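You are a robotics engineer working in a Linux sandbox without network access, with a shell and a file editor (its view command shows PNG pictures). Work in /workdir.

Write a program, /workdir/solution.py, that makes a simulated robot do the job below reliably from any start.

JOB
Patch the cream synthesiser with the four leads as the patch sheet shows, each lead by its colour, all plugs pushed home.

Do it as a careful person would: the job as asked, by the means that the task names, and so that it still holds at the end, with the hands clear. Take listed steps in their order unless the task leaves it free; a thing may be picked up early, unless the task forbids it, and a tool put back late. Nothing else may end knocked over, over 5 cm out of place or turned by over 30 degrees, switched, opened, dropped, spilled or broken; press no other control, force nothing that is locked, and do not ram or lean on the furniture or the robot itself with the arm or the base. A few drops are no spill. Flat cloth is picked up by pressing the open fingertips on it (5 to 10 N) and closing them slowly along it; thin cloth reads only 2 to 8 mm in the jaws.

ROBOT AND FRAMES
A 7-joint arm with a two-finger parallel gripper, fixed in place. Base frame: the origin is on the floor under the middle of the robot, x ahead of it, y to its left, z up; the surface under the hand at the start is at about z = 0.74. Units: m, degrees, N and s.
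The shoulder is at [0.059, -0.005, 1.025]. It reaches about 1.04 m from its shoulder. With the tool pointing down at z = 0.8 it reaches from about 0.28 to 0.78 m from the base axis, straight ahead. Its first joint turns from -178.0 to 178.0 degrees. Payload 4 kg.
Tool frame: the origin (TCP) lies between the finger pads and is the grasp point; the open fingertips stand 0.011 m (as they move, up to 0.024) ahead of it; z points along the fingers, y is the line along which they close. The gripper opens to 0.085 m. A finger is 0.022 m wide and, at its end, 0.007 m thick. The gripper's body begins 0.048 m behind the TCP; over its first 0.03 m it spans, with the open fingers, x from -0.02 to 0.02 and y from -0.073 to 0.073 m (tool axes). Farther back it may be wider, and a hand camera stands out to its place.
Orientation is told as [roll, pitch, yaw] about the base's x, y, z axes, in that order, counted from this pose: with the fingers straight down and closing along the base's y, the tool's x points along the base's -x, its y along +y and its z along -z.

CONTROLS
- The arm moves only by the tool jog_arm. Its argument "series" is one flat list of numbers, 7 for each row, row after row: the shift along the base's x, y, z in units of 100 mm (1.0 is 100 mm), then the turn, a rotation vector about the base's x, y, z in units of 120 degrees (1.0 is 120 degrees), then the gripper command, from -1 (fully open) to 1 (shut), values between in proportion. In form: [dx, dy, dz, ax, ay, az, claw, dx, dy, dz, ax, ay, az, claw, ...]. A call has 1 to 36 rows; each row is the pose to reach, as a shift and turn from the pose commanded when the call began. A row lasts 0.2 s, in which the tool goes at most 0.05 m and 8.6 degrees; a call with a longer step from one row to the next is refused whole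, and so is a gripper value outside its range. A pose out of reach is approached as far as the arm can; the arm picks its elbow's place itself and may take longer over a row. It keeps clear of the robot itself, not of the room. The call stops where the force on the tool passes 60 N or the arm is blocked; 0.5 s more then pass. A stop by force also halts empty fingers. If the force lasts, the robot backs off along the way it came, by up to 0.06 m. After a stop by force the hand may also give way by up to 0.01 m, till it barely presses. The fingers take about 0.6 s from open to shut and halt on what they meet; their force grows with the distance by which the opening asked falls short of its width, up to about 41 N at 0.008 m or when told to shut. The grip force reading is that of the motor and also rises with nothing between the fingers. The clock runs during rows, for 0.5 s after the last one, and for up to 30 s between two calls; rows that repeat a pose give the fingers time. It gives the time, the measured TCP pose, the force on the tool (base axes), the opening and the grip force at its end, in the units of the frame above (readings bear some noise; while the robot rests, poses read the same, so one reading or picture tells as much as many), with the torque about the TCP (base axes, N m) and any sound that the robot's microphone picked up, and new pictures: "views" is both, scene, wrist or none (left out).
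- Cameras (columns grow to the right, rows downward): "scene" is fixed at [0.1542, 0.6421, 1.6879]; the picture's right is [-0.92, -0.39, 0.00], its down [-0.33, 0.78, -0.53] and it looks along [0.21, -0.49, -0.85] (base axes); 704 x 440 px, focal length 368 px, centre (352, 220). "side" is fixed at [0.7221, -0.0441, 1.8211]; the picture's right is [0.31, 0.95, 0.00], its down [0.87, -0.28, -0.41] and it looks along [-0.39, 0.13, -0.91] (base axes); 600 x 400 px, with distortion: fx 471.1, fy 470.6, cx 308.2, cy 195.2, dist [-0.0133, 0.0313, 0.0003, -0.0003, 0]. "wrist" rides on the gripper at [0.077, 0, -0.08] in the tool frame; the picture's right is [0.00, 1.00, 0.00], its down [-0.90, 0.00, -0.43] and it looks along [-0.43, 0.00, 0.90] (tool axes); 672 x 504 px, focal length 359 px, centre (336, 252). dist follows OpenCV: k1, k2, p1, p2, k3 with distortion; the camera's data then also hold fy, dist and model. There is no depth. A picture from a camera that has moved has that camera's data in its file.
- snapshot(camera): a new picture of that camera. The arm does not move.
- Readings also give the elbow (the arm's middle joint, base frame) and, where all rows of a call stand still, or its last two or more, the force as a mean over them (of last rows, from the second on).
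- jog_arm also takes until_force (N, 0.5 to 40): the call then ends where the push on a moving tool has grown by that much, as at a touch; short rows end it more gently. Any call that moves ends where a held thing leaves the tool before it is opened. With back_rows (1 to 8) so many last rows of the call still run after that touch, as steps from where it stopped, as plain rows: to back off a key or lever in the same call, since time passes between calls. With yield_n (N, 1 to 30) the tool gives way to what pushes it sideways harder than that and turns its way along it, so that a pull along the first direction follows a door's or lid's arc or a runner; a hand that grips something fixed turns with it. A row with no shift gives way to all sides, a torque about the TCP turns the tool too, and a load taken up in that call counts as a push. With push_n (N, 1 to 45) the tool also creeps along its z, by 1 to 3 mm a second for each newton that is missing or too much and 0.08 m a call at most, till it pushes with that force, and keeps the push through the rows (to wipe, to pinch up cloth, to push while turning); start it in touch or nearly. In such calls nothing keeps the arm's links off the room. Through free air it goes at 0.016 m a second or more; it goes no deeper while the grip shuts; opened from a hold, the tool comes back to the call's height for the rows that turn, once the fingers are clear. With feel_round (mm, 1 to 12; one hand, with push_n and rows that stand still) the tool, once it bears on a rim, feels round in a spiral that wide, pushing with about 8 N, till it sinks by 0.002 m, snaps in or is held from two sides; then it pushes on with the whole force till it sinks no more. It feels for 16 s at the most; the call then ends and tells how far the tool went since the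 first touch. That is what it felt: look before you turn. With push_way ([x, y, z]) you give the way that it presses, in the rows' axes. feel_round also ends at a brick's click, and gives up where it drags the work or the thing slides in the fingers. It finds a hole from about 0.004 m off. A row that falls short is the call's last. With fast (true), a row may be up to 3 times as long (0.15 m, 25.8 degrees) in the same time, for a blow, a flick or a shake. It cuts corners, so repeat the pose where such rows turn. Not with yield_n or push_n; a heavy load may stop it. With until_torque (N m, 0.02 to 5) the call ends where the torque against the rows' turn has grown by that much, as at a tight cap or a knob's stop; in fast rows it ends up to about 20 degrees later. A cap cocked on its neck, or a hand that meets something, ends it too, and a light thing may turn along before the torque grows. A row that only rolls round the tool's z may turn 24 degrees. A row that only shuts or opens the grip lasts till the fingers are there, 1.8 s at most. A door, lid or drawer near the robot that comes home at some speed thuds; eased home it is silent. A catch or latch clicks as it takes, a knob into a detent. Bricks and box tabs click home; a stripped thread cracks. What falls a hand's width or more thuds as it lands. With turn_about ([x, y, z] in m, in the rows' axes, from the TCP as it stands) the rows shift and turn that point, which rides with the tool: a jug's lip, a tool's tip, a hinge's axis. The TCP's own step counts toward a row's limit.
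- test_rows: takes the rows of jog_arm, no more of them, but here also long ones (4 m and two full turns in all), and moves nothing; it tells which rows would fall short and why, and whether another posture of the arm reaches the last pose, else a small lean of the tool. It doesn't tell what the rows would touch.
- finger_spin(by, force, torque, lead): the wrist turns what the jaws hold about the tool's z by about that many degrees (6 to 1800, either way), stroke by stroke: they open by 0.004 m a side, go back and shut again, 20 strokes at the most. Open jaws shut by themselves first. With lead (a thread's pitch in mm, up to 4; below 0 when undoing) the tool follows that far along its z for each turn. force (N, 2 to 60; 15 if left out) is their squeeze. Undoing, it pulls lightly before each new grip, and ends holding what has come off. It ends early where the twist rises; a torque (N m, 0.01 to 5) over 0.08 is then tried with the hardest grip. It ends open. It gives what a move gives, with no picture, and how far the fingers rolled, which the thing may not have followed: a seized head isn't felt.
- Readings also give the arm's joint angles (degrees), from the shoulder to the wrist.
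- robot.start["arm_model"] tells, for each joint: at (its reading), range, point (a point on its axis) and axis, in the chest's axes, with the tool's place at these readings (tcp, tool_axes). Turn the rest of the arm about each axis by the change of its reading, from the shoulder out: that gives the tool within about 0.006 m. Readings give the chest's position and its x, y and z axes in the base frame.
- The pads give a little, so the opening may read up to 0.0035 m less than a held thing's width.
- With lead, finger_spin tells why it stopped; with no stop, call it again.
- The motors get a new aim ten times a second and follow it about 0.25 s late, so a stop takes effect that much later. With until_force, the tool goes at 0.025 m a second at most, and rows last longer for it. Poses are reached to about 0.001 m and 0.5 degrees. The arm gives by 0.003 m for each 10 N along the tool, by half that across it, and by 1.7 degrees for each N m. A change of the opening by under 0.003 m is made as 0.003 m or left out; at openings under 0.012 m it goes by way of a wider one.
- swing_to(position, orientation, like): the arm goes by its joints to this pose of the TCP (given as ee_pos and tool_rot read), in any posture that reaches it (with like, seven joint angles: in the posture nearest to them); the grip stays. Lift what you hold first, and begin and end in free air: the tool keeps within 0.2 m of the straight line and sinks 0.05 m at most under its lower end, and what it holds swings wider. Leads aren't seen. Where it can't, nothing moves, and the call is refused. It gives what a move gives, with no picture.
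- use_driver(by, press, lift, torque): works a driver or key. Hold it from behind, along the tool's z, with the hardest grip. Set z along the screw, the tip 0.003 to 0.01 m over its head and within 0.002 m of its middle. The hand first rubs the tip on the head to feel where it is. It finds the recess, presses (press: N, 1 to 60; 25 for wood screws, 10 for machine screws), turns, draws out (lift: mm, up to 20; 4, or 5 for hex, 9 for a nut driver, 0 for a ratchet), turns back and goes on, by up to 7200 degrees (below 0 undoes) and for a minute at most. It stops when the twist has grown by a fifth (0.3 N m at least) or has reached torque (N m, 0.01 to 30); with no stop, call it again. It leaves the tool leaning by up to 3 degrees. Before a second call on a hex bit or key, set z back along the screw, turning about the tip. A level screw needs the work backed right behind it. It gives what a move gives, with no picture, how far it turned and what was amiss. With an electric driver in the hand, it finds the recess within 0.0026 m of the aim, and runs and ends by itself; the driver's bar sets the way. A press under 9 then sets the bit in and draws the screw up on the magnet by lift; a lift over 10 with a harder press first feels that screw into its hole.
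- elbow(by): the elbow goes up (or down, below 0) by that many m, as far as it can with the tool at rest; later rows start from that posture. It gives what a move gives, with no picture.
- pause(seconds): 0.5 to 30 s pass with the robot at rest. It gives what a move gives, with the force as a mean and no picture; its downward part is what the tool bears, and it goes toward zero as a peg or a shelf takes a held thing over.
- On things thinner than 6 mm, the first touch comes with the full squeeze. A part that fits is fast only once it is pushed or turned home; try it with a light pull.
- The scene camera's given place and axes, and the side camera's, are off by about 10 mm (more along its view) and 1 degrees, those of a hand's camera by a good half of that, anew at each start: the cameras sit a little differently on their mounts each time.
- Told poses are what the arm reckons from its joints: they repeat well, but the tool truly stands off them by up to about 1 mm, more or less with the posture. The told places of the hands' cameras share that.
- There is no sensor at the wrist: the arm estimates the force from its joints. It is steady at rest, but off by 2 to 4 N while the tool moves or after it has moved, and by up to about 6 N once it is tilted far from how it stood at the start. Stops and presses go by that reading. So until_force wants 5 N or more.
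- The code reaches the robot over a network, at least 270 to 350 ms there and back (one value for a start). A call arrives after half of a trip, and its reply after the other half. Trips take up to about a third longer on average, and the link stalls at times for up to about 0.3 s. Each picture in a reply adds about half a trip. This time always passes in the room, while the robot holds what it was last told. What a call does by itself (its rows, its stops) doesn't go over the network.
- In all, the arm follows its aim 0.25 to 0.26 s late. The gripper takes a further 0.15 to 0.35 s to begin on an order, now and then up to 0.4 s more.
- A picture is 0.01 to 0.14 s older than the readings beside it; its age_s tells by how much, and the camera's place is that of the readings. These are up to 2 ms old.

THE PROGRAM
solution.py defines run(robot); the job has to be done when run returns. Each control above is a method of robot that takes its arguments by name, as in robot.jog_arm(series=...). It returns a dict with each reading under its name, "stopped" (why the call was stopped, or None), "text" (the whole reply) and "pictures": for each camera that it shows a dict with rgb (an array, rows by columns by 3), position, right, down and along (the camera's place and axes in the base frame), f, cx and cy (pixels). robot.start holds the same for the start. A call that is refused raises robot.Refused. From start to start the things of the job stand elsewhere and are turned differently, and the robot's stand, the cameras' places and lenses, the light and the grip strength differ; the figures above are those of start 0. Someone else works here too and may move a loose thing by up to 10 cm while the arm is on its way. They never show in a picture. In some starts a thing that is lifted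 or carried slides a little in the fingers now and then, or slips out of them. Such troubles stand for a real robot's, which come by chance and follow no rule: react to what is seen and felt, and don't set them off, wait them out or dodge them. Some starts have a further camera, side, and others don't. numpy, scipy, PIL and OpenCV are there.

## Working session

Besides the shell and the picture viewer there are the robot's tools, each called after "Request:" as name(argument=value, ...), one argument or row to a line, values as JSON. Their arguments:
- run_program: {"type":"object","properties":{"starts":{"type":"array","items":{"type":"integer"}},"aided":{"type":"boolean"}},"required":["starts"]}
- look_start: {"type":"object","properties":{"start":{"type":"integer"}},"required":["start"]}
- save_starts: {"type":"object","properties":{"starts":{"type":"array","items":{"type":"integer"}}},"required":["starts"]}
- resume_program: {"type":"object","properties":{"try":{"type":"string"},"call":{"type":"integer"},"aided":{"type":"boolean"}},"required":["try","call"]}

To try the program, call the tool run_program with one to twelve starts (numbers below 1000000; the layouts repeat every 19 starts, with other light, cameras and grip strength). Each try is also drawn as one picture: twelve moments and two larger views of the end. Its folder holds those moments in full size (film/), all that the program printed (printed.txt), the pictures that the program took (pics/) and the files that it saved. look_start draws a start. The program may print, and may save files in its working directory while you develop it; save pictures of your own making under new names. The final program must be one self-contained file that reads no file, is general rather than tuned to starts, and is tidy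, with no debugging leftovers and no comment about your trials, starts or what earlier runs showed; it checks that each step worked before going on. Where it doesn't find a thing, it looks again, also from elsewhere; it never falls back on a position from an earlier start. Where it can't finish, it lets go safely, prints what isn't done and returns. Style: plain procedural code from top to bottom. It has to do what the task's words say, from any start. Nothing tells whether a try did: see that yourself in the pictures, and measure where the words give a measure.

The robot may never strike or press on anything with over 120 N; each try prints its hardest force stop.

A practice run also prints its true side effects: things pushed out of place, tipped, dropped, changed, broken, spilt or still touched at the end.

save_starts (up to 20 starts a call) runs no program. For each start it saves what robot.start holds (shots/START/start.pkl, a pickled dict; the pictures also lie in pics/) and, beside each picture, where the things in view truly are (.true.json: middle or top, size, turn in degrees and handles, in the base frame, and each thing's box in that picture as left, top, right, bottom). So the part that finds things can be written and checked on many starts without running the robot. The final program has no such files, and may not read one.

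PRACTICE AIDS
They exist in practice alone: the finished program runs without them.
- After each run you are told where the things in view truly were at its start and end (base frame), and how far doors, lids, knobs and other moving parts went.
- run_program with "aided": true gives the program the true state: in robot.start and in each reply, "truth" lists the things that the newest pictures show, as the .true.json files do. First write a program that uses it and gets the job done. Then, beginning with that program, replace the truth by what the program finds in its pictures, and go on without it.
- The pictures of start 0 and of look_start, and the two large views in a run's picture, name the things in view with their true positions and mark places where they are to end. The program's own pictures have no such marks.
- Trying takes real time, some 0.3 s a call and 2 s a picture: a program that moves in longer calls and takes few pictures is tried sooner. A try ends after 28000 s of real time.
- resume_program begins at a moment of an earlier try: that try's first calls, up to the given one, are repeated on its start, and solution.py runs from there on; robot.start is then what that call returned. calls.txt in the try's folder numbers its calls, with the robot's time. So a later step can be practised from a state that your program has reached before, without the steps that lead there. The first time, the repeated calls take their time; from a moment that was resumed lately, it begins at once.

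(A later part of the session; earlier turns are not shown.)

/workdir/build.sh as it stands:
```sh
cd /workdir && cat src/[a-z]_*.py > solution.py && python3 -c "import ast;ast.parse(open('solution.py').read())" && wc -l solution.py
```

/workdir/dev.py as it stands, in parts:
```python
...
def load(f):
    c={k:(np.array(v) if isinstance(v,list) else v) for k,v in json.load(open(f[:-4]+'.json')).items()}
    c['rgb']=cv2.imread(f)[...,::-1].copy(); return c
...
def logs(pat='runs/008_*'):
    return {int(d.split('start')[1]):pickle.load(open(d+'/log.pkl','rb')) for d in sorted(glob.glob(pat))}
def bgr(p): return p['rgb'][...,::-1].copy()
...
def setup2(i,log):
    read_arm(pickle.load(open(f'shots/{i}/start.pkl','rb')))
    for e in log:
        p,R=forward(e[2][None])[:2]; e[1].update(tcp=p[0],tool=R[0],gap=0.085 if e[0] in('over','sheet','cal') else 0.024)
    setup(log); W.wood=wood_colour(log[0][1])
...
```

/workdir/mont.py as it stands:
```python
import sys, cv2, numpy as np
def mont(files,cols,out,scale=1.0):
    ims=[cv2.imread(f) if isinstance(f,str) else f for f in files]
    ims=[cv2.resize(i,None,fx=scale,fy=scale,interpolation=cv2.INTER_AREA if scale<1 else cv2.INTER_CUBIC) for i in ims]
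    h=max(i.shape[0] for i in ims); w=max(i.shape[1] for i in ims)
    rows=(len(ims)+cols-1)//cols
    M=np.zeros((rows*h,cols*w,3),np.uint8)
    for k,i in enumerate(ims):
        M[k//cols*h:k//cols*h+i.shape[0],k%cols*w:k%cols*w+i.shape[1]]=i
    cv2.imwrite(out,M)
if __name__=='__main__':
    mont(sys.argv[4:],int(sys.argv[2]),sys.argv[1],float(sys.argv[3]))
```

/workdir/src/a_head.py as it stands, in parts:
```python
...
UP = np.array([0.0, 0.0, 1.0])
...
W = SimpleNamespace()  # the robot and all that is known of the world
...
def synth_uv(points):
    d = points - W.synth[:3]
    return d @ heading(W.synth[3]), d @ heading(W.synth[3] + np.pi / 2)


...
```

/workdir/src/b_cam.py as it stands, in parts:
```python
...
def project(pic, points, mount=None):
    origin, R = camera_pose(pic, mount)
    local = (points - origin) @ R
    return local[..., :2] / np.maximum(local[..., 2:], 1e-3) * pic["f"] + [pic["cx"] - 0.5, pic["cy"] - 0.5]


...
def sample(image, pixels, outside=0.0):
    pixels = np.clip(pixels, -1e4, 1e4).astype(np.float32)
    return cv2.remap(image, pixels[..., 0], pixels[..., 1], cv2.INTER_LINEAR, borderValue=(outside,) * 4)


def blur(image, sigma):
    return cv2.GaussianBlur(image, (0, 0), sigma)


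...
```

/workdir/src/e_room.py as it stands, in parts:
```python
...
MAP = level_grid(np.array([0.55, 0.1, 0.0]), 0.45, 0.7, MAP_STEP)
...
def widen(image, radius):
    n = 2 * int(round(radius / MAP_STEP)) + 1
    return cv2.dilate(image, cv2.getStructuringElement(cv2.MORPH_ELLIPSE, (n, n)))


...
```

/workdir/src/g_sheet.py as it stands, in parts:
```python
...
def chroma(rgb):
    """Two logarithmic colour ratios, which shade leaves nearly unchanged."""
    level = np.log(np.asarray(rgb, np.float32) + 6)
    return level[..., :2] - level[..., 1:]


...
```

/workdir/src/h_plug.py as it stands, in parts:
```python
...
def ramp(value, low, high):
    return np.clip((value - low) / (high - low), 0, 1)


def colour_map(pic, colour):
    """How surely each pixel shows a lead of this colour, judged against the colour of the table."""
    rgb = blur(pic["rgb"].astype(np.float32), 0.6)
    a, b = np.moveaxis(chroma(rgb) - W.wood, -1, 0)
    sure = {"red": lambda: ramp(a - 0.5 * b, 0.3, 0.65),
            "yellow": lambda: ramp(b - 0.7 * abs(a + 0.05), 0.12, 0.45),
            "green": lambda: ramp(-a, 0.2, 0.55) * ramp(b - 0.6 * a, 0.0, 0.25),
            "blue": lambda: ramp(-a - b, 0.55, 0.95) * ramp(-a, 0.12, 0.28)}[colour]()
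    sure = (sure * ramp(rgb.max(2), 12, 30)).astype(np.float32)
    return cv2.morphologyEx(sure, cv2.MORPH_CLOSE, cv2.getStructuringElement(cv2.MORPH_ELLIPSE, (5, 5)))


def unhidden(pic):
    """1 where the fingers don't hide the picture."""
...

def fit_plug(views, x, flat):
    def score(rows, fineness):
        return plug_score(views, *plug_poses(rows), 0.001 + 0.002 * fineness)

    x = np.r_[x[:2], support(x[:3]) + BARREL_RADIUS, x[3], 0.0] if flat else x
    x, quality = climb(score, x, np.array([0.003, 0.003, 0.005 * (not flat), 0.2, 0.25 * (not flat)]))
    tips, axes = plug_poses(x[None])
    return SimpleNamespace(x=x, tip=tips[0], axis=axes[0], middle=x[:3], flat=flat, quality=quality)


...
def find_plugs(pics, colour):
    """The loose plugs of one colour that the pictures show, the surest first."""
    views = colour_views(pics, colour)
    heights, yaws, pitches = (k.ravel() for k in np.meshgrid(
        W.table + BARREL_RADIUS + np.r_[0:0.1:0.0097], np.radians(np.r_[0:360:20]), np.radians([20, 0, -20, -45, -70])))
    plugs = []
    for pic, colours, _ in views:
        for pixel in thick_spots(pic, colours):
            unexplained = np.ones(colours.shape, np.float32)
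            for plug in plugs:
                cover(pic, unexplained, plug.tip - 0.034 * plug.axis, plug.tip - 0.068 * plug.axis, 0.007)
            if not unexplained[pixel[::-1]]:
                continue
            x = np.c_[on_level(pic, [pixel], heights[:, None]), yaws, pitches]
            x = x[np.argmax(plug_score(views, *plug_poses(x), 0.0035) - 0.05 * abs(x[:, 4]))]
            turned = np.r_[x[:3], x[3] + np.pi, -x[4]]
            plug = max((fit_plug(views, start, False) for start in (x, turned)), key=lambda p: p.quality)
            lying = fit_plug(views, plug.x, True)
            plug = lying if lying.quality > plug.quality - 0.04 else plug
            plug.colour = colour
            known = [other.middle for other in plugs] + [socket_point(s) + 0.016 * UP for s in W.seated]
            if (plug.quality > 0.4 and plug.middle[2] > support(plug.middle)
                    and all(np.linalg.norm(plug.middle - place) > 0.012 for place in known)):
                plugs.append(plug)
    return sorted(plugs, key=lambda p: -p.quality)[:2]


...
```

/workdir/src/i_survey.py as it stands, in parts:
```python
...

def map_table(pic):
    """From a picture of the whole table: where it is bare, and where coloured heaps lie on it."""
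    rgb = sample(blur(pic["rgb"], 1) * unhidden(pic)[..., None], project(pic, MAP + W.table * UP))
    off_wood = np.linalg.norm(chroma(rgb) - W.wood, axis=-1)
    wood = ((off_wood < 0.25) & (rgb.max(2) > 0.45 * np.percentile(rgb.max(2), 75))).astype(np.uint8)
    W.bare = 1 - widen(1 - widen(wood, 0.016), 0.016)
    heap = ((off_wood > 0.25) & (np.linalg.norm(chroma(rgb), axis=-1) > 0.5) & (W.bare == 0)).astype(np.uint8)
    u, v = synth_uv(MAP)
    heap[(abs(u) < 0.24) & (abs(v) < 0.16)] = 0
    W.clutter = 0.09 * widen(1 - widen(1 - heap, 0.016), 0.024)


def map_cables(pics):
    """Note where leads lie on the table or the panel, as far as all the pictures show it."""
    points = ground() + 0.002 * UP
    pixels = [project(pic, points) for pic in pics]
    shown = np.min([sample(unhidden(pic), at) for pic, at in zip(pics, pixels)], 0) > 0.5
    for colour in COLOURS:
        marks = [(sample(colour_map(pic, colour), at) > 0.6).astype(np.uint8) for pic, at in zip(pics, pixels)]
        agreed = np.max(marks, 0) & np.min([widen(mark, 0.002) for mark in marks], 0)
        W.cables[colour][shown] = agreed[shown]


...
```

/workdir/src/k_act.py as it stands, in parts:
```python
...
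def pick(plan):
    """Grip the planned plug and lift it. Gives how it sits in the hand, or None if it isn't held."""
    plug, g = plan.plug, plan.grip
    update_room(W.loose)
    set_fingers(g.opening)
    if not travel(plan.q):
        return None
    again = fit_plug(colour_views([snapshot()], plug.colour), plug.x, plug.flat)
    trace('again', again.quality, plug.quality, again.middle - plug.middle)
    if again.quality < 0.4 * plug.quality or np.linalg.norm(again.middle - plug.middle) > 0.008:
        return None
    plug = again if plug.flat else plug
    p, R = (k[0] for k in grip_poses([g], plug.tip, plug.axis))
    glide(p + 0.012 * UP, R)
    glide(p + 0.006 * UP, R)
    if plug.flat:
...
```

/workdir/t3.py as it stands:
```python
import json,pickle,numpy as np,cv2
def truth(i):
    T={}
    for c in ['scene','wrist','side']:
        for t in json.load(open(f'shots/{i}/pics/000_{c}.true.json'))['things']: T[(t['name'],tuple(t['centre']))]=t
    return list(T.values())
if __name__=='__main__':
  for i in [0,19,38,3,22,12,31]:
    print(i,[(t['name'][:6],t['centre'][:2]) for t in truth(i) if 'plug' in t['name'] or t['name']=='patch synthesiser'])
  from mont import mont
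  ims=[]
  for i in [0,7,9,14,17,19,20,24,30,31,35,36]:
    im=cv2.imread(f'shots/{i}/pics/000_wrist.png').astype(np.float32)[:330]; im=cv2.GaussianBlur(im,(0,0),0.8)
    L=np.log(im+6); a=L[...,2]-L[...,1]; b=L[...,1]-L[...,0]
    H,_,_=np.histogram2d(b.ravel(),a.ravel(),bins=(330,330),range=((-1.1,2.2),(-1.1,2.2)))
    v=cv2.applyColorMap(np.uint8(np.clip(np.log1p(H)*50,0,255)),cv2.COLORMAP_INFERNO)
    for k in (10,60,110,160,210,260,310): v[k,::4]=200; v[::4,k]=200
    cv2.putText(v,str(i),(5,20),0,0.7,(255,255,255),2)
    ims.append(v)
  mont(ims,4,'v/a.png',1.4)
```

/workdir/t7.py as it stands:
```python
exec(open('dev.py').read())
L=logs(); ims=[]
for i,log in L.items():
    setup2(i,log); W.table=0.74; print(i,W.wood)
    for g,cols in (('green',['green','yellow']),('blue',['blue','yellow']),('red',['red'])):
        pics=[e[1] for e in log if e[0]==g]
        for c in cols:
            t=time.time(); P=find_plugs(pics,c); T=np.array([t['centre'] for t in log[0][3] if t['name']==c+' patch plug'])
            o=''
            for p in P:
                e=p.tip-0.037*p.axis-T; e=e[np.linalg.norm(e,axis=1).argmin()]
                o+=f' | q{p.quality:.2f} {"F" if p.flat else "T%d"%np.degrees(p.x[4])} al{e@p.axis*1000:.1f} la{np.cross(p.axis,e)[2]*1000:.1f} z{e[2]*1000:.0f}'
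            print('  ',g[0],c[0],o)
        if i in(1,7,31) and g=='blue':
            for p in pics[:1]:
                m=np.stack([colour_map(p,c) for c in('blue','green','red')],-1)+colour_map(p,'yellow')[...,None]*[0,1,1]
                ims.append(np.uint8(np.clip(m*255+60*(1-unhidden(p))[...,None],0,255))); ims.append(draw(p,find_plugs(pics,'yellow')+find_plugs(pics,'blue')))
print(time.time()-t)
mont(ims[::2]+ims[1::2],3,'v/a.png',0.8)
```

View /workdir/v/a.png

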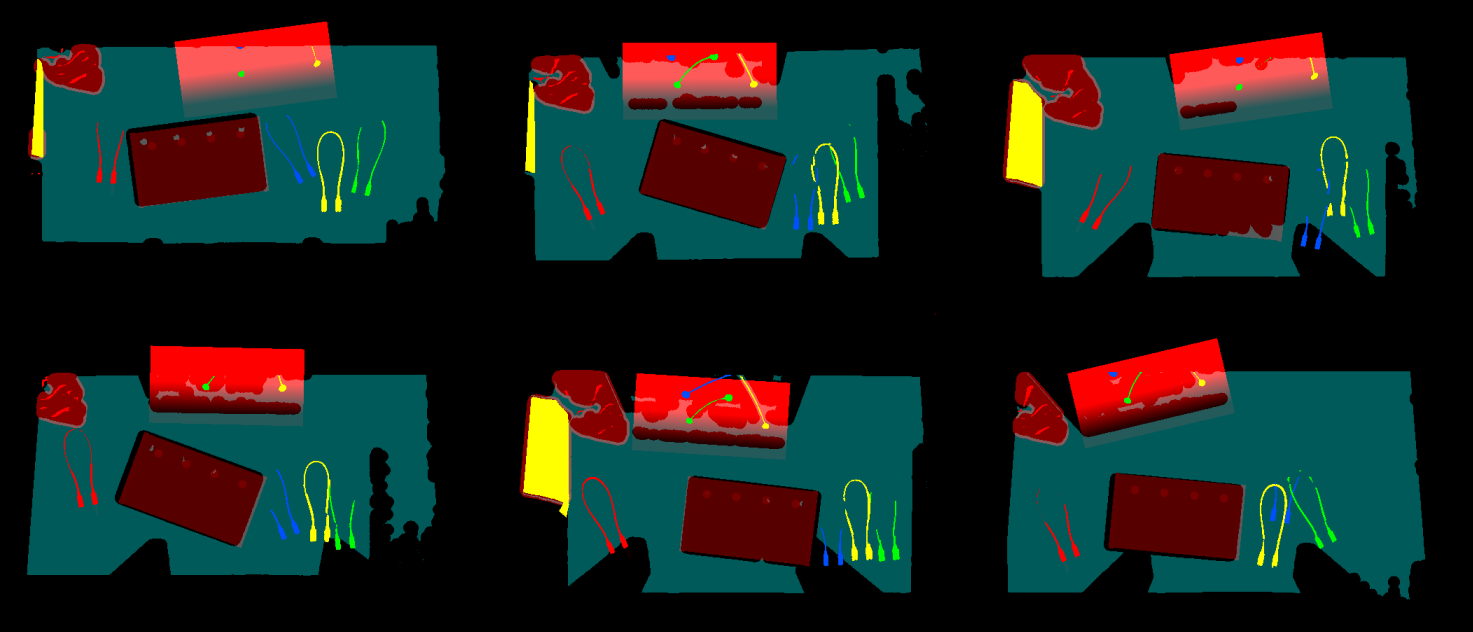

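```bash
cd /workdir && python3 - <<'EOF'
s=open('src/i_survey.py').read()
old=s[s.index('def map_table'):s.index('def map_cables')]
new='''def map_table(pic):
    """From a picture of the whole table: where it is bare, and where coloured heaps lie on it."""
    rgb = sample(blur(pic["rgb"], 1) * unhidden(pic)[..., None], project(pic, MAP + W.table * UP))
    u, v = synth_uv(MAP)
    round_synth = (abs(u) < 0.24) & (abs(v) < 0.16)
    off_wood, light = np.linalg.norm(chroma(rgb) - W.wood, axis=-1), rgb[..., 0]
    wood = (off_wood < 0.18) & (light > 0.62 * np.median(light[round_synth & (off_wood < 0.1)]))
    wood = widen(1 - widen(1 - wood.astype(np.uint8), 0.004), 0.004)
    W.bare = 1 - widen(1 - widen(wood, 0.016), 0.016)
    heap = (off_wood > 0.25) & (np.linalg.norm(chroma(rgb), axis=-1) > 0.5) & (W.bare == 0) & ~round_synth
    W.clutter = 0.09 * widen(1 - widen(1 - heap.astype(np.uint8), 0.016), 0.024)


'''
s=s.replace(old,new); open('src/i_survey.py','w').write(s)
EOF
cat > t9.py <<'EOF'
exec(open('dev.py').read())
L=logs(); ims=[]
for i,log in L.items():
    setup2(i,log); whole=log[0][1]; map_table(whole)
    im=sample(bgr(whole),project(whole,MAP+W.table*UP))
    cv2.drawContours(im,cv2.findContours(W.bare,cv2.RETR_LIST,cv2.CHAIN_APPROX_NONE)[0],-1,(0,255,0),2)
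    cv2.drawContours(im,cv2.findContours(np.uint8(W.clutter>0),cv2.RETR_LIST,cv2.CHAIN_APPROX_NONE)[0],-1,(255,0,255),2)
    ims.append(im[::-1,::-1])
mont(ims,4,'v/a.png',0.5)
EOF
python3 t9.py; sh build.sh
```

```text
1318 solution.py
```

View /workdir/v/a.png

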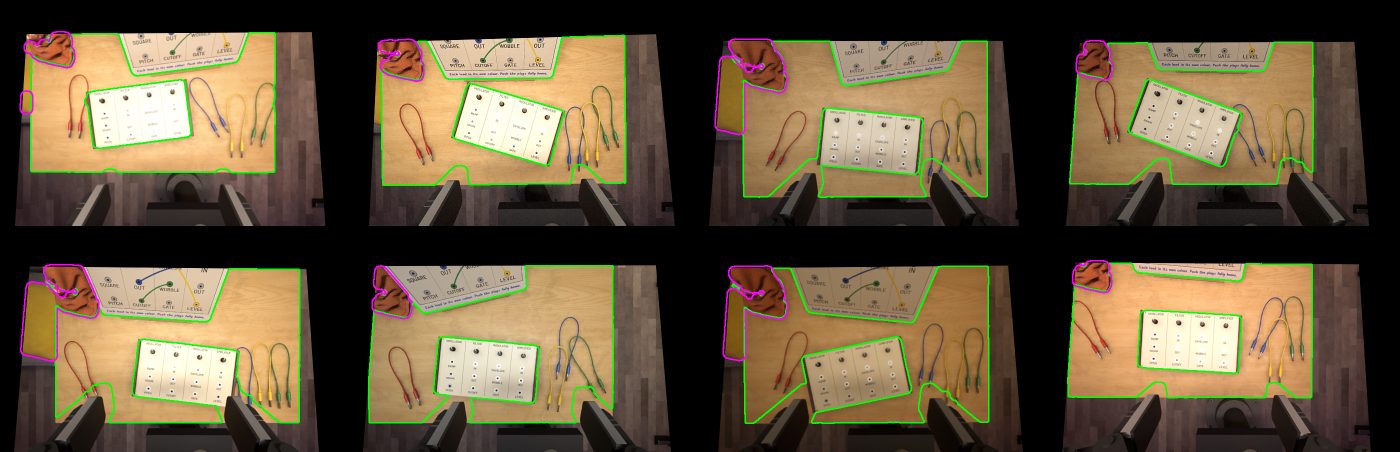

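Request:
run_program(
  starts=[0,5,7,17],
  aided=true,
)

```text
start 0: the program ran to its end; ended at 79 s after 34 calls; force stops 0; side effects: none; picture: runs/009_start0/film.png
truly, at the start (base frame, m): red patch lead middle [0.457, 0.488, 0.744]; red patch plug middle [0.344, 0.417, 0.747], turned 119.0 degrees; red patch plug middle [0.328, 0.454, 0.747], turned -72.0 degrees; blue patch lead middle [0.427, -0.171, 0.744]; blue patch plug middle [0.296, -0.196, 0.747], turned 102.0 degrees; blue patch plug middle [0.295, -0.156, 0.747], turned -94.0 degrees; yellow patch lead middle [0.444, -0.247, 0.744]; yellow patch plug middle [0.313, -0.276, 0.747], turned 106.0 degrees; yellow patch plug middle [0.31, -0.236, 0.747], turned -96.0 degrees; green patch lead middle [0.441, -0.321, 0.744]; green patch plug middle [0.311, -0.351, 0.747], turned 103.0 degrees; green patch plug middle [0.308, -0.311, 0.747], turned -101.0 degrees; patch synthesiser amplifier knob middle [0.463, -0.07, 0.807], turned to 135.0 degrees (shut 0.0, open 270.0); patch synthesiser modulator knob middle [0.473, 0.014, 0.807], turned to 135.0 degrees (shut 0.0, open 270.0); patch synthesiser middle [0.415, 0.064, 0.77], turned -97.0 degrees; patch synthesiser filter knob middle [0.483, 0.098, 0.807], turned to 135.0 degrees (shut 0.0, open 270.0)
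truly, at the end (base frame, m): red patch lead middle [0.457, 0.488, 0.744]; red patch plug middle [0.344, 0.417, 0.747], turned 119.0 degrees; red patch plug middle [0.328, 0.454, 0.747], turned -72.0 degrees; blue patch lead middle [0.427, -0.171, 0.744]; blue patch plug middle [0.296, -0.196, 0.747], turned 102.0 degrees; blue patch plug middle [0.295, -0.156, 0.747], turned -94.0 degrees; yellow patch lead middle [0.444, -0.247, 0.744]; yellow patch plug middle [0.313, -0.276, 0.747], turned 106.0 degrees; yellow patch plug middle [0.31, -0.236, 0.747], turned -96.0 degrees; green patch lead middle [0.441, -0.321, 0.744]; green patch plug middle [0.311, -0.351, 0.747], turned 103.0 degrees; green patch plug middle [0.308, -0.311, 0.747], turned -101.0 degrees; patch synthesiser amplifier knob middle [0.463, -0.07, 0.807], turned to 135.0 degrees (shut 0.0, open 270.0); patch synthesiser modulator knob middle [0.473, 0.014, 0.807], turned to 135.0 degrees (shut 0.0, open 270.0); patch synthesiser middle [0.415, 0.064, 0.77], turned -97.0 degrees; patch synthesiser filter knob middle [0.483, 0.098, 0.807], turned to 135.0 degrees (shut 0.0, open 270.0)
truly, parts that move: patch synthesiser amplifier knob turns from 0 (shut) to 270 (open) degrees: 135 at the start, 135 to 135 on the way, 135 at the end; patch synthesiser modulator knob turns from 0 (shut) to 270 (open) degrees: 135 at the start, 135 to 135 on the way, 135 at the end; patch synthesiser filter knob turns from 0 (shut) to 270 (open) degrees: 135 at the start, 135 to 135 on the way, 135 at the end; patch synthesiser oscillator knob turns from 0 (shut) to 270 (open) degrees: 135 at the start, 135 to 135 on the way, 135 at the end
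CRASH

start 5: the program ran to its end; ended at 78 s after 34 calls; force stops 0; side effects: none; picture: runs/009_start5/film.png
truly, at the start (base frame, m): red patch lead middle [0.434, 0.594, 0.744]; red patch plug middle [0.318, 0.53, 0.747], turned 116.0 degrees; red patch plug middle [0.304, 0.568, 0.747], turned -75.0 degrees; blue patch lead middle [0.548, -0.069, 0.743]; blue patch plug middle [0.414, -0.067, 0.747], turned -121.0 degrees; blue patch plug middle [0.421, -0.028, 0.747], turned -120.0 degrees; yellow patch lead middle [0.428, -0.028, 0.745]; yellow patch plug middle [0.293, -0.033, 0.747], turned 81.0 degrees; yellow patch plug middle [0.3, 0.007, 0.747], turned 81.0 degrees; green patch lead middle [0.473, -0.127, 0.746]; green patch plug middle [0.363, -0.201, 0.747], turned -72.0 degrees; green patch plug middle [0.344, -0.165, 0.747], turned -65.0 degrees; patch synthesiser amplifier knob middle [0.479, 0.111, 0.807], turned to 135.0 degrees (shut 0.0, open 270.0); patch synthesiser modulator knob middle [0.487, 0.196, 0.807], turned to 135.0 degrees (shut 0.0, open 270.0); patch synthesiser filter knob middle [0.495, 0.28, 0.807], turned to 135.0 degrees (shut 0.0, open 270.0); patch synthesiser middle [0.428, 0.244, 0.77], turned -96.0 degrees
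truly, at the end (base frame, m): red patch lead middle [0.434, 0.594, 0.744]; red patch plug middle [0.318, 0.53, 0.747], turned 116.0 degrees; red patch plug middle [0.304, 0.568, 0.747], turned -75.0 degrees; blue patch lead middle [0.548, -0.069, 0.743]; blue patch plug middle [0.414, -0.067, 0.747], turned -121.0 degrees; blue patch plug middle [0.421, -0.028, 0.747], turned -120.0 degrees; yellow patch lead middle [0.428, -0.028, 0.745]; yellow patch plug middle [0.293, -0.033, 0.747], turned 81.0 degrees; yellow patch plug middle [0.3, 0.007, 0.747], turned 81.0 degrees; green patch lead middle [0.473, -0.127, 0.746]; green patch plug middle [0.363, -0.201, 0.747], turned -72.0 degrees; green patch plug middle [0.344, -0.165, 0.747], turned -65.0 degrees; patch synthesiser amplifier knob middle [0.479, 0.111, 0.807], turned to 135.0 degrees (shut 0.0, open 270.0); patch synthesiser modulator knob middle [0.487, 0.196, 0.807], turned to 135.0 degrees (shut 0.0, open 270.0); patch synthesiser middle [0.428, 0.244, 0.77], turned -96.0 degrees
truly, parts that move: patch synthesiser amplifier knob turns from 0 (shut) to 270 (open) degrees: 135 at the start, 135 to 135 on the way, 135 at the end; patch synthesiser modulator knob turns from 0 (shut) to 270 (open) degrees: 135 at the start, 135 to 135 on the way, 135 at the end; patch synthesiser filter knob turns from 0 (shut) to 270 (open) degrees: 135 at the start, 135 to 135 on the way, 135 at the end; patch synthesiser oscillator knob turns from 0 (shut) to 270 (open) degrees: 135 at the start, 135 to 135 on the way, 135 at the end
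CRASH

start 7: the program ran to its end; ended at 80 s after 34 calls; force stops 0; side effects: none; picture: runs/009_start7/film.png
truly, at the start (base frame, m): red patch lead middle [0.497, 0.423, 0.744]; red patch plug middle [0.367, 0.453, 0.747], turned 74.0 degrees; red patch plug middle [0.382, 0.491, 0.747], turned -117.0 degrees; blue patch lead middle [0.52, -0.123, 0.744]; blue patch plug middle [0.386, -0.116, 0.747], turned 84.0 degrees; blue patch plug middle [0.395, -0.077, 0.747], turned -108.0 degrees; yellow patch lead middle [0.455, -0.209, 0.744]; yellow patch plug middle [0.322, -0.221, 0.747], turned 93.0 degrees; yellow patch plug middle [0.324, -0.181, 0.747], turned -100.0 degrees; green patch lead middle [0.498, -0.288, 0.744]; green patch plug middle [0.365, -0.302, 0.747], turned 95.0 degrees; green patch plug middle [0.367, -0.262, 0.747], turned -99.0 degrees; patch synthesiser amplifier knob middle [0.498, 0.059, 0.807], turned to 135.0 degrees (shut 0.0, open 270.0)
truly, at the end (base frame, m): red patch lead middle [0.497, 0.423, 0.744]; red patch plug middle [0.367, 0.453, 0.747], turned 74.0 degrees; red patch plug middle [0.382, 0.491, 0.747], turned -117.0 degrees; blue patch lead middle [0.52, -0.123, 0.744]; blue patch plug middle [0.386, -0.116, 0.747], turned 84.0 degrees; blue patch plug middle [0.395, -0.077, 0.747], turned -108.0 degrees; yellow patch lead middle [0.455, -0.209, 0.744]; yellow patch plug middle [0.322, -0.221, 0.747], turned 93.0 degrees; yellow patch plug middle [0.324, -0.181, 0.747], turned -100.0 degrees; green patch lead middle [0.498, -0.288, 0.744]; green patch plug middle [0.365, -0.302, 0.747], turned 95.0 degrees; green patch plug middle [0.367, -0.262, 0.747], turned -99.0 degrees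; patch synthesiser amplifier knob middle [0.498, 0.059, 0.807], turned to 135.0 degrees (shut 0.0, open 270.0); patch synthesiser modulator knob middle [0.482, 0.143, 0.807], turned to 135.0 degrees (shut 0.0, open 270.0); patch synthesiser middle [0.411, 0.172, 0.77], turned -79.0 degrees
truly, parts that move: patch synthesiser amplifier knob turns from 0 (shut) to 270 (open) degrees: 135 at the start, 135 to 135 on the way, 135 at the end; patch synthesiser filter knob turns from 0 (shut) to 270 (open) degrees: 135 at the start, 135 to 135 on the way, 135 at the end; patch synthesiser modulator knob turns from 0 (shut) to 270 (open) degrees: 135 at the start, 135 to 135 on the way, 135 at the end; patch synthesiser oscillator knob turns from 0 (shut) to 270 (open) degrees: 135 at the start, 135 to 135 on the way, 135 at the end
CRASH

start 17: the program ran to its end; ended at 81 s after 34 calls; force stops 0; side effects: none; picture: runs/009_start17/film.png
truly, at the start (base frame, m): red patch lead middle [0.476, 0.434, 0.744]; red patch plug middle [0.351, 0.479, 0.747], turned 67.0 degrees; red patch plug middle [0.37, 0.514, 0.747], turned -124.0 degrees; blue patch lead middle [0.43, -0.153, 0.746]; blue patch plug middle [0.296, -0.155, 0.747], turned 82.0 degrees; blue patch plug middle [0.304, -0.115, 0.747], turned -138.0 degrees; yellow patch lead middle [0.521, -0.206, 0.745]; yellow patch plug middle [0.39, -0.229, 0.747], turned -98.0 degrees; yellow patch plug middle [0.39, -0.19, 0.747], turned 94.0 degrees; green patch lead middle [0.464, -0.267, 0.744]; green patch plug middle [0.338, -0.31, 0.747], turned -153.0 degrees; green patch plug middle [0.33, -0.271, 0.747], turned 107.0 degrees; patch synthesiser oscillator knob middle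 [0.515, 0.241, 0.807], turned to 135.0 degrees (shut 0.0, open 270.0); patch synthesiser filter knob middle [0.506, 0.157, 0.807], turned to 135.0 degrees (shut 0.0, open 270.0); patch synthesiser middle [0.438, 0.121, 0.77], turned -96.0 degrees; patch synthesiser modulator knob middle [0.497, 0.072, 0.807], turned to 135.0 degrees (shut 0.0, open 270.0)
truly, at the end (base frame, m): red patch lead middle [0.476, 0.434, 0.744]; red patch plug middle [0.351, 0.479, 0.747], turned 67.0 degrees; red patch plug middle [0.37, 0.514, 0.747], turned -124.0 degrees; blue patch lead middle [0.43, -0.153, 0.746]; blue patch plug middle [0.296, -0.155, 0.747], turned 82.0 degrees; blue patch plug middle [0.304, -0.115, 0.747], turned -138.0 degrees; yellow patch lead middle [0.521, -0.206, 0.745]; yellow patch plug middle [0.39, -0.229, 0.747], turned -98.0 degrees; yellow patch plug middle [0.39, -0.19, 0.747], turned 94.0 degrees; green patch lead middle [0.464, -0.267, 0.744]; green patch plug middle [0.338, -0.31, 0.747], turned -153.0 degrees; green patch plug middle [0.33, -0.271, 0.747], turned 107.0 degrees; patch synthesiser amplifier knob middle [0.489, -0.012, 0.807], turned to 135.0 degrees (shut 0.0, open 270.0); patch synthesiser modulator knob middle [0.497, 0.072, 0.807], turned to 135.0 degrees (shut 0.0, open 270.0); patch synthesiser middle [0.438, 0.121, 0.77], turned -96.0 degrees
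truly, parts that move: patch synthesiser oscillator knob turns from 0 (shut) to 270 (open) degrees: 135 at the start, 135 to 135 on the way, 135 at the end; patch synthesiser filter knob turns from 0 (shut) to 270 (open) degrees: 135 at the start, 135 to 135 on the way, 135 at the end; patch synthesiser modulator knob turns from 0 (shut) to 270 (open) degrees: 135 at the start, 135 to 135 on the way, 135 at the end; patch synthesiser amplifier knob turns from 0 (shut) to 270 (open) degrees: 135 at the start, 135 to 135 on the way, 135 at the end
CRASH
```

```bash
cd /workdir && cut -c1-330 runs/009_start0/trace.txt | tail -22
```

```text
23 55 known [ 0.4149  0.0641  0.7981 -1.6892] [ 0.      0.0024  0.0103  0.0029 -0.0035  0.0005] {'red': [(0, 0), (1, 0)], 'blue': [(1, 1), (3, 0)], 'yellow': [(2, 0), (3, 2)], 'green': [(1, 2), (2, 1)]} {'red': array([0.357 , 0.4482, 0.7401]), 'blue': array([ 0.3003, -0.1782,  0.7401]), 'yellow': array([ 0.3149, -0.2585,  0.7401
27 62 survey green [(array([ 0.3222, -0.3501,  0.7471,  3.2291,  0.    ]), True, np.float64(0.4380785653773112)), (array([ 0.3185, -0.3101,  0.7471,  3.232 ,  0.    ]), True, np.float64(0.4365674702792751))] [0, 0, 0, 0]
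27 62 plan 0.9092 55 0.046 0.024 (2, 1) [ -21.   63.   15.   71.   18.   92. -148.] 
30 73 again 0.6725 0.4366 [-0.0013  0.0004  0.    ]
33 78 touch True -0.0002
34 79 CRASH Traceback (most recent call last):
  File "solution.py", line 1315, in run
    try: _run(Spy(robot))
         ~~~~^^^^^^^^^^^^
  File "solution.py", line 1275, in run
    done = plug_in(plan) if plan.socket else move_plug(plan)
           ~~~~~~~^^^^^^
  File "solution.py", line 1184, in plug_in
    hold = pick(plan)
  File "solution.py", line 1122, in pick
    hold = SimpleNamespace(tip=tip * [1, 0, 1], axis=unit(axis * [1, 0, 1]), colour=plug.colour)
                                                                                    ^^^^^^^^^^^
AttributeError: 'types.SimpleNamespace' object has no attribute 'colour'
```

```bash
cd /workdir && python3 - <<'EOF'
s=open('src/h_plug.py').read()
s=s.replace("def fit_plug(views, x, flat):","def fit_plug(views, colour, x, flat):")
s=s.replace("return SimpleNamespace(x=x, tip","return SimpleNamespace(colour=colour, x=x, tip")
s=s.replace("fit_plug(views, start, False)","fit_plug(views, colour, start, False)").replace("fit_plug(views, plug.x, True)","fit_plug(views, colour, plug.x, True)").replace("            plug.colour = colour\n","")
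open('src/h_plug.py','w').write(s)
s=open('src/k_act.py').read()
s=s.replace("plug.colour), plug.x, plug.flat)","plug.colour), plug.colour, plug.x, plug.flat)")
open('src/k_act.py','w').write(s)
EOF
sh build.sh; grep -h -E "survey|again|touch" runs/009_*/trace.txt | cut -c1-220; python3 mont.py v/a.png 3 0.7 runs/009_start0/pics/0{25,27,30}_wrist.png
```

```text
1317 solution.py
27 62 survey green [(array([ 0.3222, -0.3501,  0.7471,  3.2291,  0.    ]), True, np.float64(0.4380785653773112)), (array([ 0.3185, -0.3101,  0.7471,  3.232 ,  0.    ]), True, np.float64(0.4365674702792751))] [0, 0, 0, 0]
30 73 again 0.6725 0.4366 [-0.0013  0.0004  0.    ]
33 78 touch True -0.0002
27 64 survey green [(array([ 0.3472, -0.3088,  0.7467,  3.3572,  0.    ]), True, np.float64(0.7727692589816341)), (array([ 0.3388, -0.2698,  0.7467,  3.3578,  0.    ]), True, np.float64(0.7539297990519934))] [0, 0, 1, 0]
30 74 again 0.8867 0.7728 [-0.0014  0.0002  0.    ]
33 79 touch True 0.0
27 64 survey green [(array([ 0.3716, -0.1978,  0.7473,  3.6081,  0.    ]), True, np.float64(0.7762295835949228)), (array([ 0.3536, -0.1619,  0.7473,  3.6089,  0.    ]), True, np.float64(0.760140954383782))] [0, 0, 0, 0]
30 72 again 0.8818 0.7762 [-0.0008 -0.0002  0.    ]
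33 77 touch True 0.0002
27 63 survey green [(array([ 0.3732, -0.3019,  0.7471,  3.0939,  0.    ]), True, np.float64(0.5990830260728086)), (array([ 0.3751, -0.2618,  0.7471,  3.096 ,  0.    ]), True, np.float64(0.5781235525631631))] [0, 0, 0, 0]
30 73 again 0.8067 0.5781 [-0.0001  0.0005  0.    ]
33 78 touch True -0.0003
```

View /workdir/v/a.png

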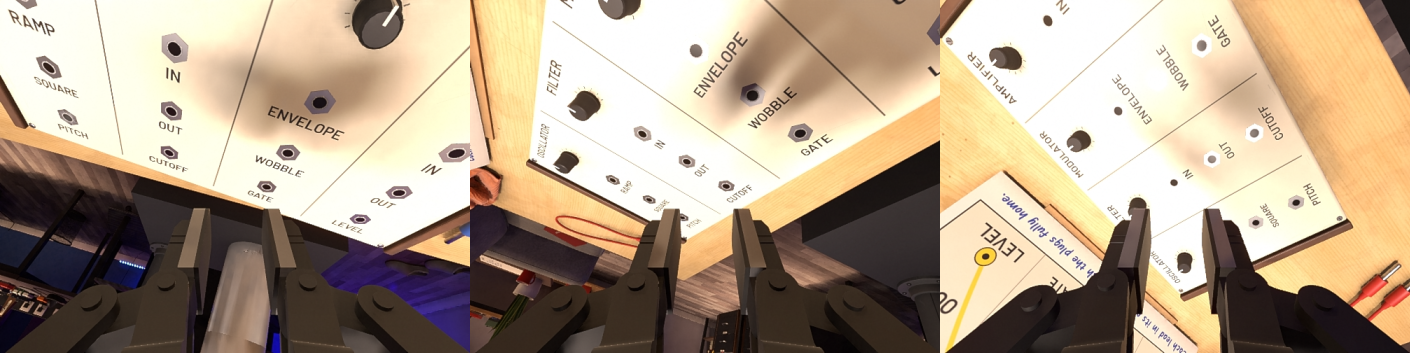

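```bash
cd /workdir && cat >> dev.py <<'EOF'
def runpics(d):
    log=pickle.load(open(d+'/log.pkl','rb')); fs=sorted(glob.glob(d+'/pics/*_wrist.png'))[1:]
    return {e['n']:dict(e,file=f) for e,f in zip(log,fs)}
def getpic(e,restore=True):
    if restore: vars(W).update(e['W'])
    return dict(load(e['file']),tcp=e['tcp'],tool=e['tool'],gap=e['gap'])
def showpics(d,ns,cols=3,scale=0.7,crop=None):
    P=runpics(d); ims=[]
    for n in ns:
        n=max(k for k in P if k<=n); im=cv2.imread(P[n]['file'])
        if crop: im=im[crop[0]:crop[1],crop[2]:crop[3]].copy()
        cv2.putText(im,str(n),(5,22),0,0.8,(255,0,255),2); ims.append(im)
    mont(ims,cols,'/workdir/v/a.png',scale)
EOF
cat > sp.py <<'EOF'
exec(open('/workdir/dev.py').read())
ns=[int(k) for k in sys.argv[2].split(',')]
showpics(glob.glob('/workdir/runs/'+sys.argv[1])[0],ns,int(sys.argv[3]) if len(sys.argv)>3 else 3,float(sys.argv[4]) if len(sys.argv)>4 else 0.7)
EOF
python3 - <<'EOF'
exec(open('/workdir/dev.py').read())
P=runpics('runs/009_start0'); ims=[]
for n in (25,27,30):
    p=getpic(P[n]); ims+=[bgr(p)]
for n in (25,27,30):
    p=getpic(P[n]); ims+=[np.uint8(255*colour_map(p,'green')[...,None].repeat(3,2))]
    a=chroma(p['rgb'])-W.wood; m=(a[...,0]<-0.3)&(a[...,1]>-0.3)&(p['rgb'].max(2)>60); print(W.wood,np.percentile(a[m],[10,50,90],axis=0).tolist())
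mont(ims,3,'v/a.png',0.6)
EOF
```

```text
[0.1313 0.3413] [[-0.6050856113433838, 0.15175819396972656], [-0.5224802494049072, 0.22200918197631836], [-0.38759684562683105, 0.32247066497802734]]
[0.1313 0.3413] [[-0.5843832492828369, 0.09277582168579102], [-0.5009005069732666, 0.22672128677368164], [-0.3553599834442137, 0.31286625862121586]]
[0.1313 0.3413] [[-0.6231238842010498, 0.06420230865478516], [-0.5487425327301025, 0.21095871925354004], [-0.36915087699890137, 0.28543949127197266]]
```

View /workdir/v/a.png

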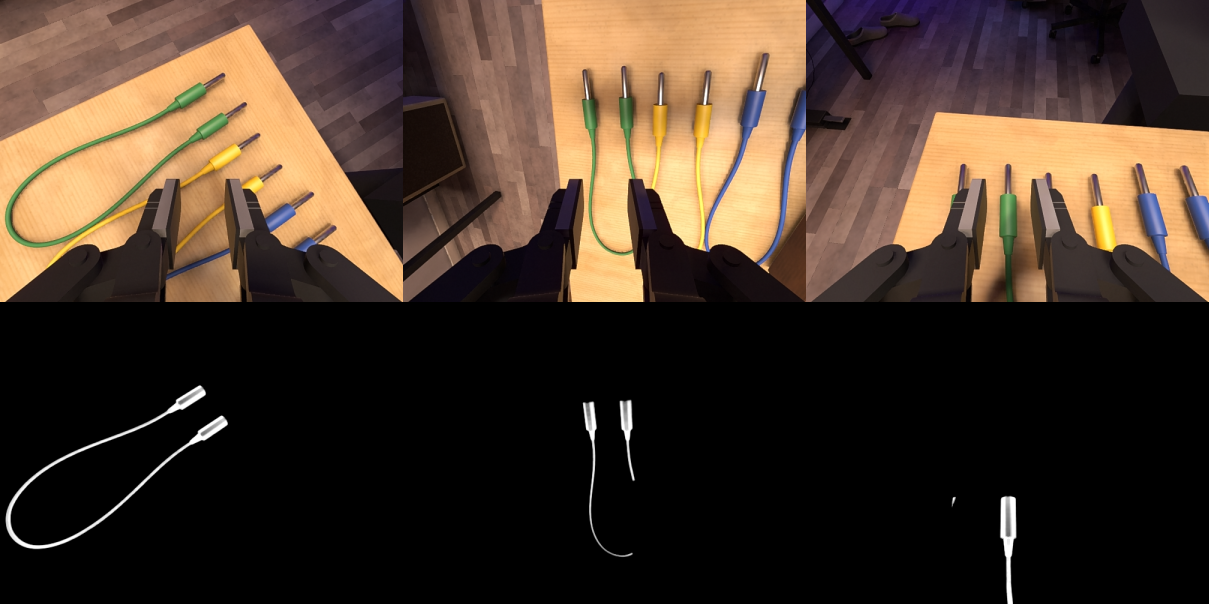

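```bash
cd /workdir && python3 - <<'EOF'
s=open('src/h_plug.py').read()
s=s.replace("ramp(-a, 0.2, 0.55) * ramp(b - 0.6 * a, 0.0, 0.25)","ramp(-a - 0.5 * np.maximum(b - 0.3, 0), 0.15, 0.42) * ramp(b - 0.6 * a, 0.0, 0.2)")
s=s.replace("0.001 + 0.002 * fineness","0.0012 + 0.002 * fineness")
open('src/h_plug.py','w').write(s)
EOF
sh build.sh; python3 t7.py | grep -E "^   g g" | cut -c1-100
```

```text
1317 solution.py
   g g  | q0.87 F al0.4 la-0.2 z0 | q0.84 F al0.0 la-0.6 z0
   g g  | q0.94 F al-2.1 la1.6 z0 | q0.94 F al-1.1 la1.8 z0
   g g  | q0.94 F al-0.5 la0.9 z0 | q0.94 F al-0.2 la0.6 z0
   g g  | q0.95 F al-0.3 la0.7 z0 | q0.95 F al-0.7 la0.6 z0
   g g  | q0.95 F al-0.2 la0.1 z0 | q0.94 F al0.3 la-0.1 z0
   g g  | q0.93 F al-0.0 la1.6 z0 | q0.92 F al0.4 la0.9 z0
   g g  | q0.92 F al0.0 la-0.4 z0 | q0.91 F al0.7 la-0.5 z0
   g g  | q0.93 F al-0.7 la0.1 z0 | q0.93 F al-0.7 la0.3 z0
```

Request:
run_program(
  starts=[0],
  aided=true,
)

```text
start 0: the program ran to its end; ended at 1090 s after 585 calls; force stops 0; side effects: none; picture: runs/010_start0/film.png
truly, at the start (base frame, m): red patch lead middle [0.457, 0.488, 0.744]; red patch plug middle [0.344, 0.417, 0.747], turned 119.0 degrees; red patch plug middle [0.328, 0.454, 0.747], turned -72.0 degrees; blue patch lead middle [0.427, -0.171, 0.744]; blue patch plug middle [0.296, -0.196, 0.747], turned 102.0 degrees; blue patch plug middle [0.295, -0.156, 0.747], turned -94.0 degrees; yellow patch lead middle [0.444, -0.247, 0.744]; yellow patch plug middle [0.313, -0.276, 0.747], turned 106.0 degrees; yellow patch plug middle [0.31, -0.236, 0.747], turned -96.0 degrees; green patch lead middle [0.441, -0.321, 0.744]; green patch plug middle [0.311, -0.351, 0.747], turned 103.0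 degrees; green patch plug middle [0.308, -0.311, 0.747], turned -101.0 degrees; patch synthesiser amplifier knob middle [0.463, -0.07, 0.807], turned to 135.0 degrees (shut 0.0, open 270.0); patch synthesiser modulator knob middle [0.473, 0.014, 0.807], turned to 135.0 degrees (shut 0.0, open 270.0); patch synthesiser middle [0.415, 0.064, 0.77], turned -97.0 degrees; patch synthesiser filter knob middle [0.483, 0.098, 0.807], turned to 135.0 degrees (shut 0.0, open 270.0)
truly, at the end (base frame, m): red patch lead middle [0.507, 0.228, 0.785]; red patch plug middle [0.448, 0.188, 0.805], turned -71.0 degrees; red patch plug middle [0.462, 0.3, 0.747], turned 175.0 degrees; blue patch lead middle [0.467, -0.016, 0.835]; blue patch plug middle [0.399, -0.083, 0.826], turned 76.0 degrees; blue patch plug middle [0.418, -0.065, 0.805], turned 109.0 degrees; yellow patch lead middle [0.444, -0.234, 0.744]; yellow patch plug middle [0.314, -0.231, 0.747], turned -96.0 degrees; yellow patch plug middle [0.311, -0.217, 0.747], turned -99.0 degrees; green patch lead middle [0.452, -0.088, 0.826]; green patch plug middle [0.393, -0.27, 0.748], turned 16.0 degrees; green patch plug middle [0.384, 0.024, 0.816], turned 115.0 degrees
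truly, parts that move: patch synthesiser amplifier knob turns from 0 (shut) to 270 (open) degrees: 135 at the start, 135 to 135 on the way, 135 at the end; patch synthesiser modulator knob turns from 0 (shut) to 270 (open) degrees: 135 at the start, 135 to 135 on the way, 135 at the end; patch synthesiser filter knob turns from 0 (shut) to 270 (open) degrees: 135 at the start, 135 to 135 on the way, 135 at the end; patch synthesiser oscillator knob turns from 0 (shut) to 270 (open) degrees: 135 at the start, 135 to 135 on the way, 135 at the end
{(0, 0): 'red'}
```

```bash
cd /workdir; sed -e 's/np.float64//g; s/array//g' runs/010_start0/trace.txt | cut -c1-230 | head -75
```

```text
23 55 known [ 0.4149  0.0641  0.7982 -1.689 ] [ 0.0001  0.0024  0.0102  0.0031 -0.0038  0.0004] {'red': [(0, 0), (1, 0)], 'blue': [(1, 1), (3, 0)], 'yellow': [(2, 0), (3, 2)], 'green': [(1, 2), (2, 1)]} {'blue': ([ 0.3001, -0.1782
27 62 survey green [(([ 0.321 , -0.35  ,  0.7472,  3.2288,  0.    ]), True, (0.8311885787921698)), (([ 0.3173, -0.31  ,  0.7472,  3.2331,  0.    ]), True, (0.8286208946790016))] [0, 0, 0, 0]
27 62 plan 0.907 55 0.046 0.024 (2, 1) [ -21.   63.   15.   71.   18.   92. -148.] 
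30 70 again 0.9316 0.8286 [-0.0007  0.0004  0.    ]
33 75 touch False -0.0002
36 78 gripped 0.0141 [0.0246 0.     0.0629] [0.5764 0.     0.8171]
38 80 lifted 0.0141
41 88 over 0.0141 [0.3845 0.0255 0.8281]
42 88 holes {(0, 0): [-0.3, 0.1], (0, 1): [-0.1, 0.0], (0, 2): [-0.2, -0.3], (1, 0): [-0.3, -0.0], (1, 1): [-0.3, -0.2], (1, 2): [-0.3, -0.2], (2, 0): [-0.4, 0.0], (2, 1): [-0.4, -0.0], (2, 2): [-0.3, -0.1], (3, 2): [-0.4, 0.0]}
45 91 aimed [-0.0004  0.      0.0076]
46 95 entered [ 0.     -0.0002 -0.0112] [ 0.8 -0.2 -0.8]
48 99 push False [-0.0001 -0.0004 -0.0191] [-0.1 -1.1 -1.1]
50 102 push False [-0.     -0.0005 -0.0192] [ 0.5 -3.  -0.3]
52 104 push False [-0.     -0.0005 -0.0192] [ 0.7 -3.4 -0.3]
53 106 eased [ 0.8 -3.5  0. ]
57 110 left
57 110 RESULT green (2, 1) False
65 123 survey green [(([ 0.379 , -0.23  ,  0.759 ,  4.3456, -0.3919]), False, (0.8025942525801053))] [0, 1, 2, 0]
65 123 plan 2.5898 0 0.046 0.024 None [-55.  36.  -4. 105. -21.  52. 135.] (([ 0.3761, -0.3324,  0.7472]), ([-0.2588, -0.9659,  0.    ]))
68 140 again 0.9853 0.8026 [ 0.0001 -0.0014 -0.0048]
73 146 gripped 0.0137 [-0.0464 -0.      0.0183] [-1.     -0.     -0.0008]
75 148 lifted 0.0137
81 160 RESULT green None True
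85 165 survey green [(([ 0.387 , -0.272 ,  0.7487,  4.4714,  0.1726]), False, (0.7095449896882523))] [0, 0, 1, 0]
85 165 plan 2.3927 0 0.046 0.024 None [-32.  31.   1. 112.  15.  34.  96.] (([ 0.3761, -0.3564,  0.7472]), ([-0.2588, -0.9659,  0.    ]))
88 175 again 0.7916 0.7095 [-0.0007 -0.0026 -0.0013]
93 181 gripped 0.0137 [-0.0457  0.      0.0175] [-1.     -0.      0.0002]
95 183 lifted 0.0137
101 194 RESULT green None True
105 198 survey green [(([ 0.3906, -0.2648,  0.7511,  4.4309,  0.0985]), False, (0.7542411639912651))] [0, 0, 1, 0]
105 198 plan 2.2652 0 0.046 0.024 None [-36.  31.  -2. 111.  11.  37. -80.] (([ 0.4001, -0.3324,  0.7472]), ([-0.2588, -0.9659,  0.    ]))
108 214 again 0.8189 0.7542 [-0.0005  0.001  -0.0033]
113 220 gripped 0.0137 [0.0459 0.     0.0178] [ 1.     -0.     -0.0008]
115 222 lifted 0.0137
121 233 RESULT green None True
125 238 survey green [(([ 0.4111, -0.2748,  0.7491,  4.5217, -0.0717]), False, (0.7147552489055967))] [0, 0, 0, 0]
125 238 plan 2.2446 0 0.046 0.024 None [-42.  36.  -2. 102.  -3.  45. 122.] (([ 0.4001, -0.3564,  0.7472]), ([-0.2588, -0.9659,  0.    ]))
128 255 again 0.7437 0.7148 [-0.0002 -0.0032 -0.005 ]
133 261 gripped 0.0141 [-0.046  -0.      0.0181] [-1.      0.      0.0019]
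135 263 lifted 0.0137
141 274 RESULT green None True
145 279 survey green [(([ 0.4133, -0.2765,  0.7472,  4.5471,  0.    ]), True, (0.6667001823305475))] [0, 0, 0, 0]
145 279 plan 1.3058 46 0.046 0.024 (2, 1) [  -5.   42.    1.  117. -112.  -50.   27.] 
149 293 again 0.8943 0.6667 [-0.0008 -0.0007  0.    ]
152 298 touch False -0.0003
155 300 gripped 0.0141 [ 0.0314 -0.      0.0577] [0.6934 0.     0.7206]
157 302 lifted 0.0141
162 312 RESULT green (2, 1) False
166 318 survey green [(([ 0.4127, -0.2766,  0.7492,  4.5294, -0.1314]), False, (0.7933738287855066))] [0, 0, 0, 0]
166 318 plan 2.3123 0 0.046 0.024 None [-45.  37.  -3.  99.  -6.  48. 126.] (([ 0.3761, -0.3564,  0.7472]), ([-0.2588, -0.9659,  0.    ]))
171 334 again 0.7847 0.7934 [ 0.0002 -0.0017 -0.0055]
176 340 gripped 0.0137 [-0.0456 -0.      0.0178] [-1.     -0.     -0.0048]
178 342 lifted 0.0137
184 353 RESULT green None True
188 358 survey yellow [(([ 0.3194, -0.223 ,  0.7472,  3.0883,  0.    ]), True, (0.7243309277458255)), (([ 0.3232, -0.2379,  0.7472,  9.3212,  0.    ]), True, (0.6849486804535599))] [0, 0, 1, 0]
188 358 NOPLAN
192 367 survey blue [(([ 0.3051, -0.1554,  0.7472,  3.1878,  0.    ]), True, (0.5860964701491959)), (([ 0.3062, -0.195 ,  0.7445,  3.1649, -0.0743]), False, (0.5788295654719379))] [0, 0, 0, 0]
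192 367 plan 4.1721 15 0.046 0.024 None [ -33.   31.   -1.  115.    1.   52. -145.] (([ 0.3962, -0.335 ,  0.7472]), ([-0.866, -0.5  ,  0.   ]))
195 388 again 0.6056 0.5861 [0.0007 0.0002 0.    ]
198 393 touch True -0.0007
201 396 gripped 0.0137 [0.0445 0.     0.0363] [ 0.9664 -0.      0.2571]
203 398 lifted 0.0137
209 411 RESULT blue None True
213 415 survey blue [(([ 0.4305, -0.3143,  0.7472,  4.4647,  0.    ]), True, (0.4702912810857275)), (([ 0.337 , -0.2013,  0.7472,  3.1209,  0.    ]), True, (0.4676536622039061))] [0, 1, 2, 0]
213 415 plan 0.9034 55 0.046 0.024 (3, 0) [  -3.   50.    6.  108. -114.  -57.   27.] 
220 434 again 0.6454 0.4703 [-0.0008 -0.0001  0.    ]
223 440 touch True 0.0
226 442 gripped 0.0141 [ 0.0246 -0.      0.0642] [ 0.575  -0.      0.8182]
228 444 lifted 0.0141
234 456 over 0.0141 [ 0.4186 -0.0643  0.8279]
235 456 holes {(0, 1): [-0.1, -0.6], (0, 2): [-0.2, -0.4], (1, 1): [2.0, 1.1], (1, 2): [0.2, -0.2], (2, 0): [-0.2, -0.1], (2, 2): [-0.0, -0.5], (3, 0): [-0.2, 0.1], (3, 1): [-0.2, -0.1], (3, 2): [-0.1, -0.1]}
238 459 aimed [-0.0002 -0.0005  0.0084]
239 463 entered [-0.0005 -0.0002 -0.0134] [ 0.8 -0.4 -5.6]
241 466 push False [-0.0006  0.0002 -0.0188] [-0.2  1.3 -1.9]
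243 469 push False [-0.0007  0.0001 -0.0188] [-1.2  1.4  0. ]
```

```bash
cd /workdir && python3 sp.py 010_start0 41,45,57,65,85,125,145,188,213 3 0.75; python3 - <<'EOF'
exec(open('/workdir/dev.py').read())
P=runpics('runs/010_start0')
for n in (38,41,57,65,85,105,125,145,166):
    e=P[max(k for k in P if k<=n)]
    print(n,[(t['centre'],t['tilt']) for t in e['truth'] if t['name']=='green patch plug'])
EOF
```

```text
38 [([0.311, -0.352, 0.747], 90), ([0.307, -0.311, 0.807], 90)]
41 [([0.376, -0.239, 0.756], 71), ([0.384, 0.026, 0.865], 0)]
57 [([0.376, -0.239, 0.756], 71), ([0.384, 0.025, 0.816], 1)]
65 [([0.376, -0.239, 0.756], 71), ([0.384, 0.025, 0.816], 1)]
85 [([0.383, -0.282, 0.748], 83), ([0.384, 0.025, 0.816], 0)]
105 [([0.387, -0.275, 0.748], 83), ([0.384, 0.024, 0.816], 0)]
125 [([0.409, -0.285, 0.748], 85), ([0.384, 0.024, 0.816], 0)]
145 [([0.411, -0.286, 0.748], 85), ([0.384, 0.024, 0.816], 0)]
166 [([0.411, -0.286, 0.748], 83), ([0.384, 0.024, 0.816], 0)]
```

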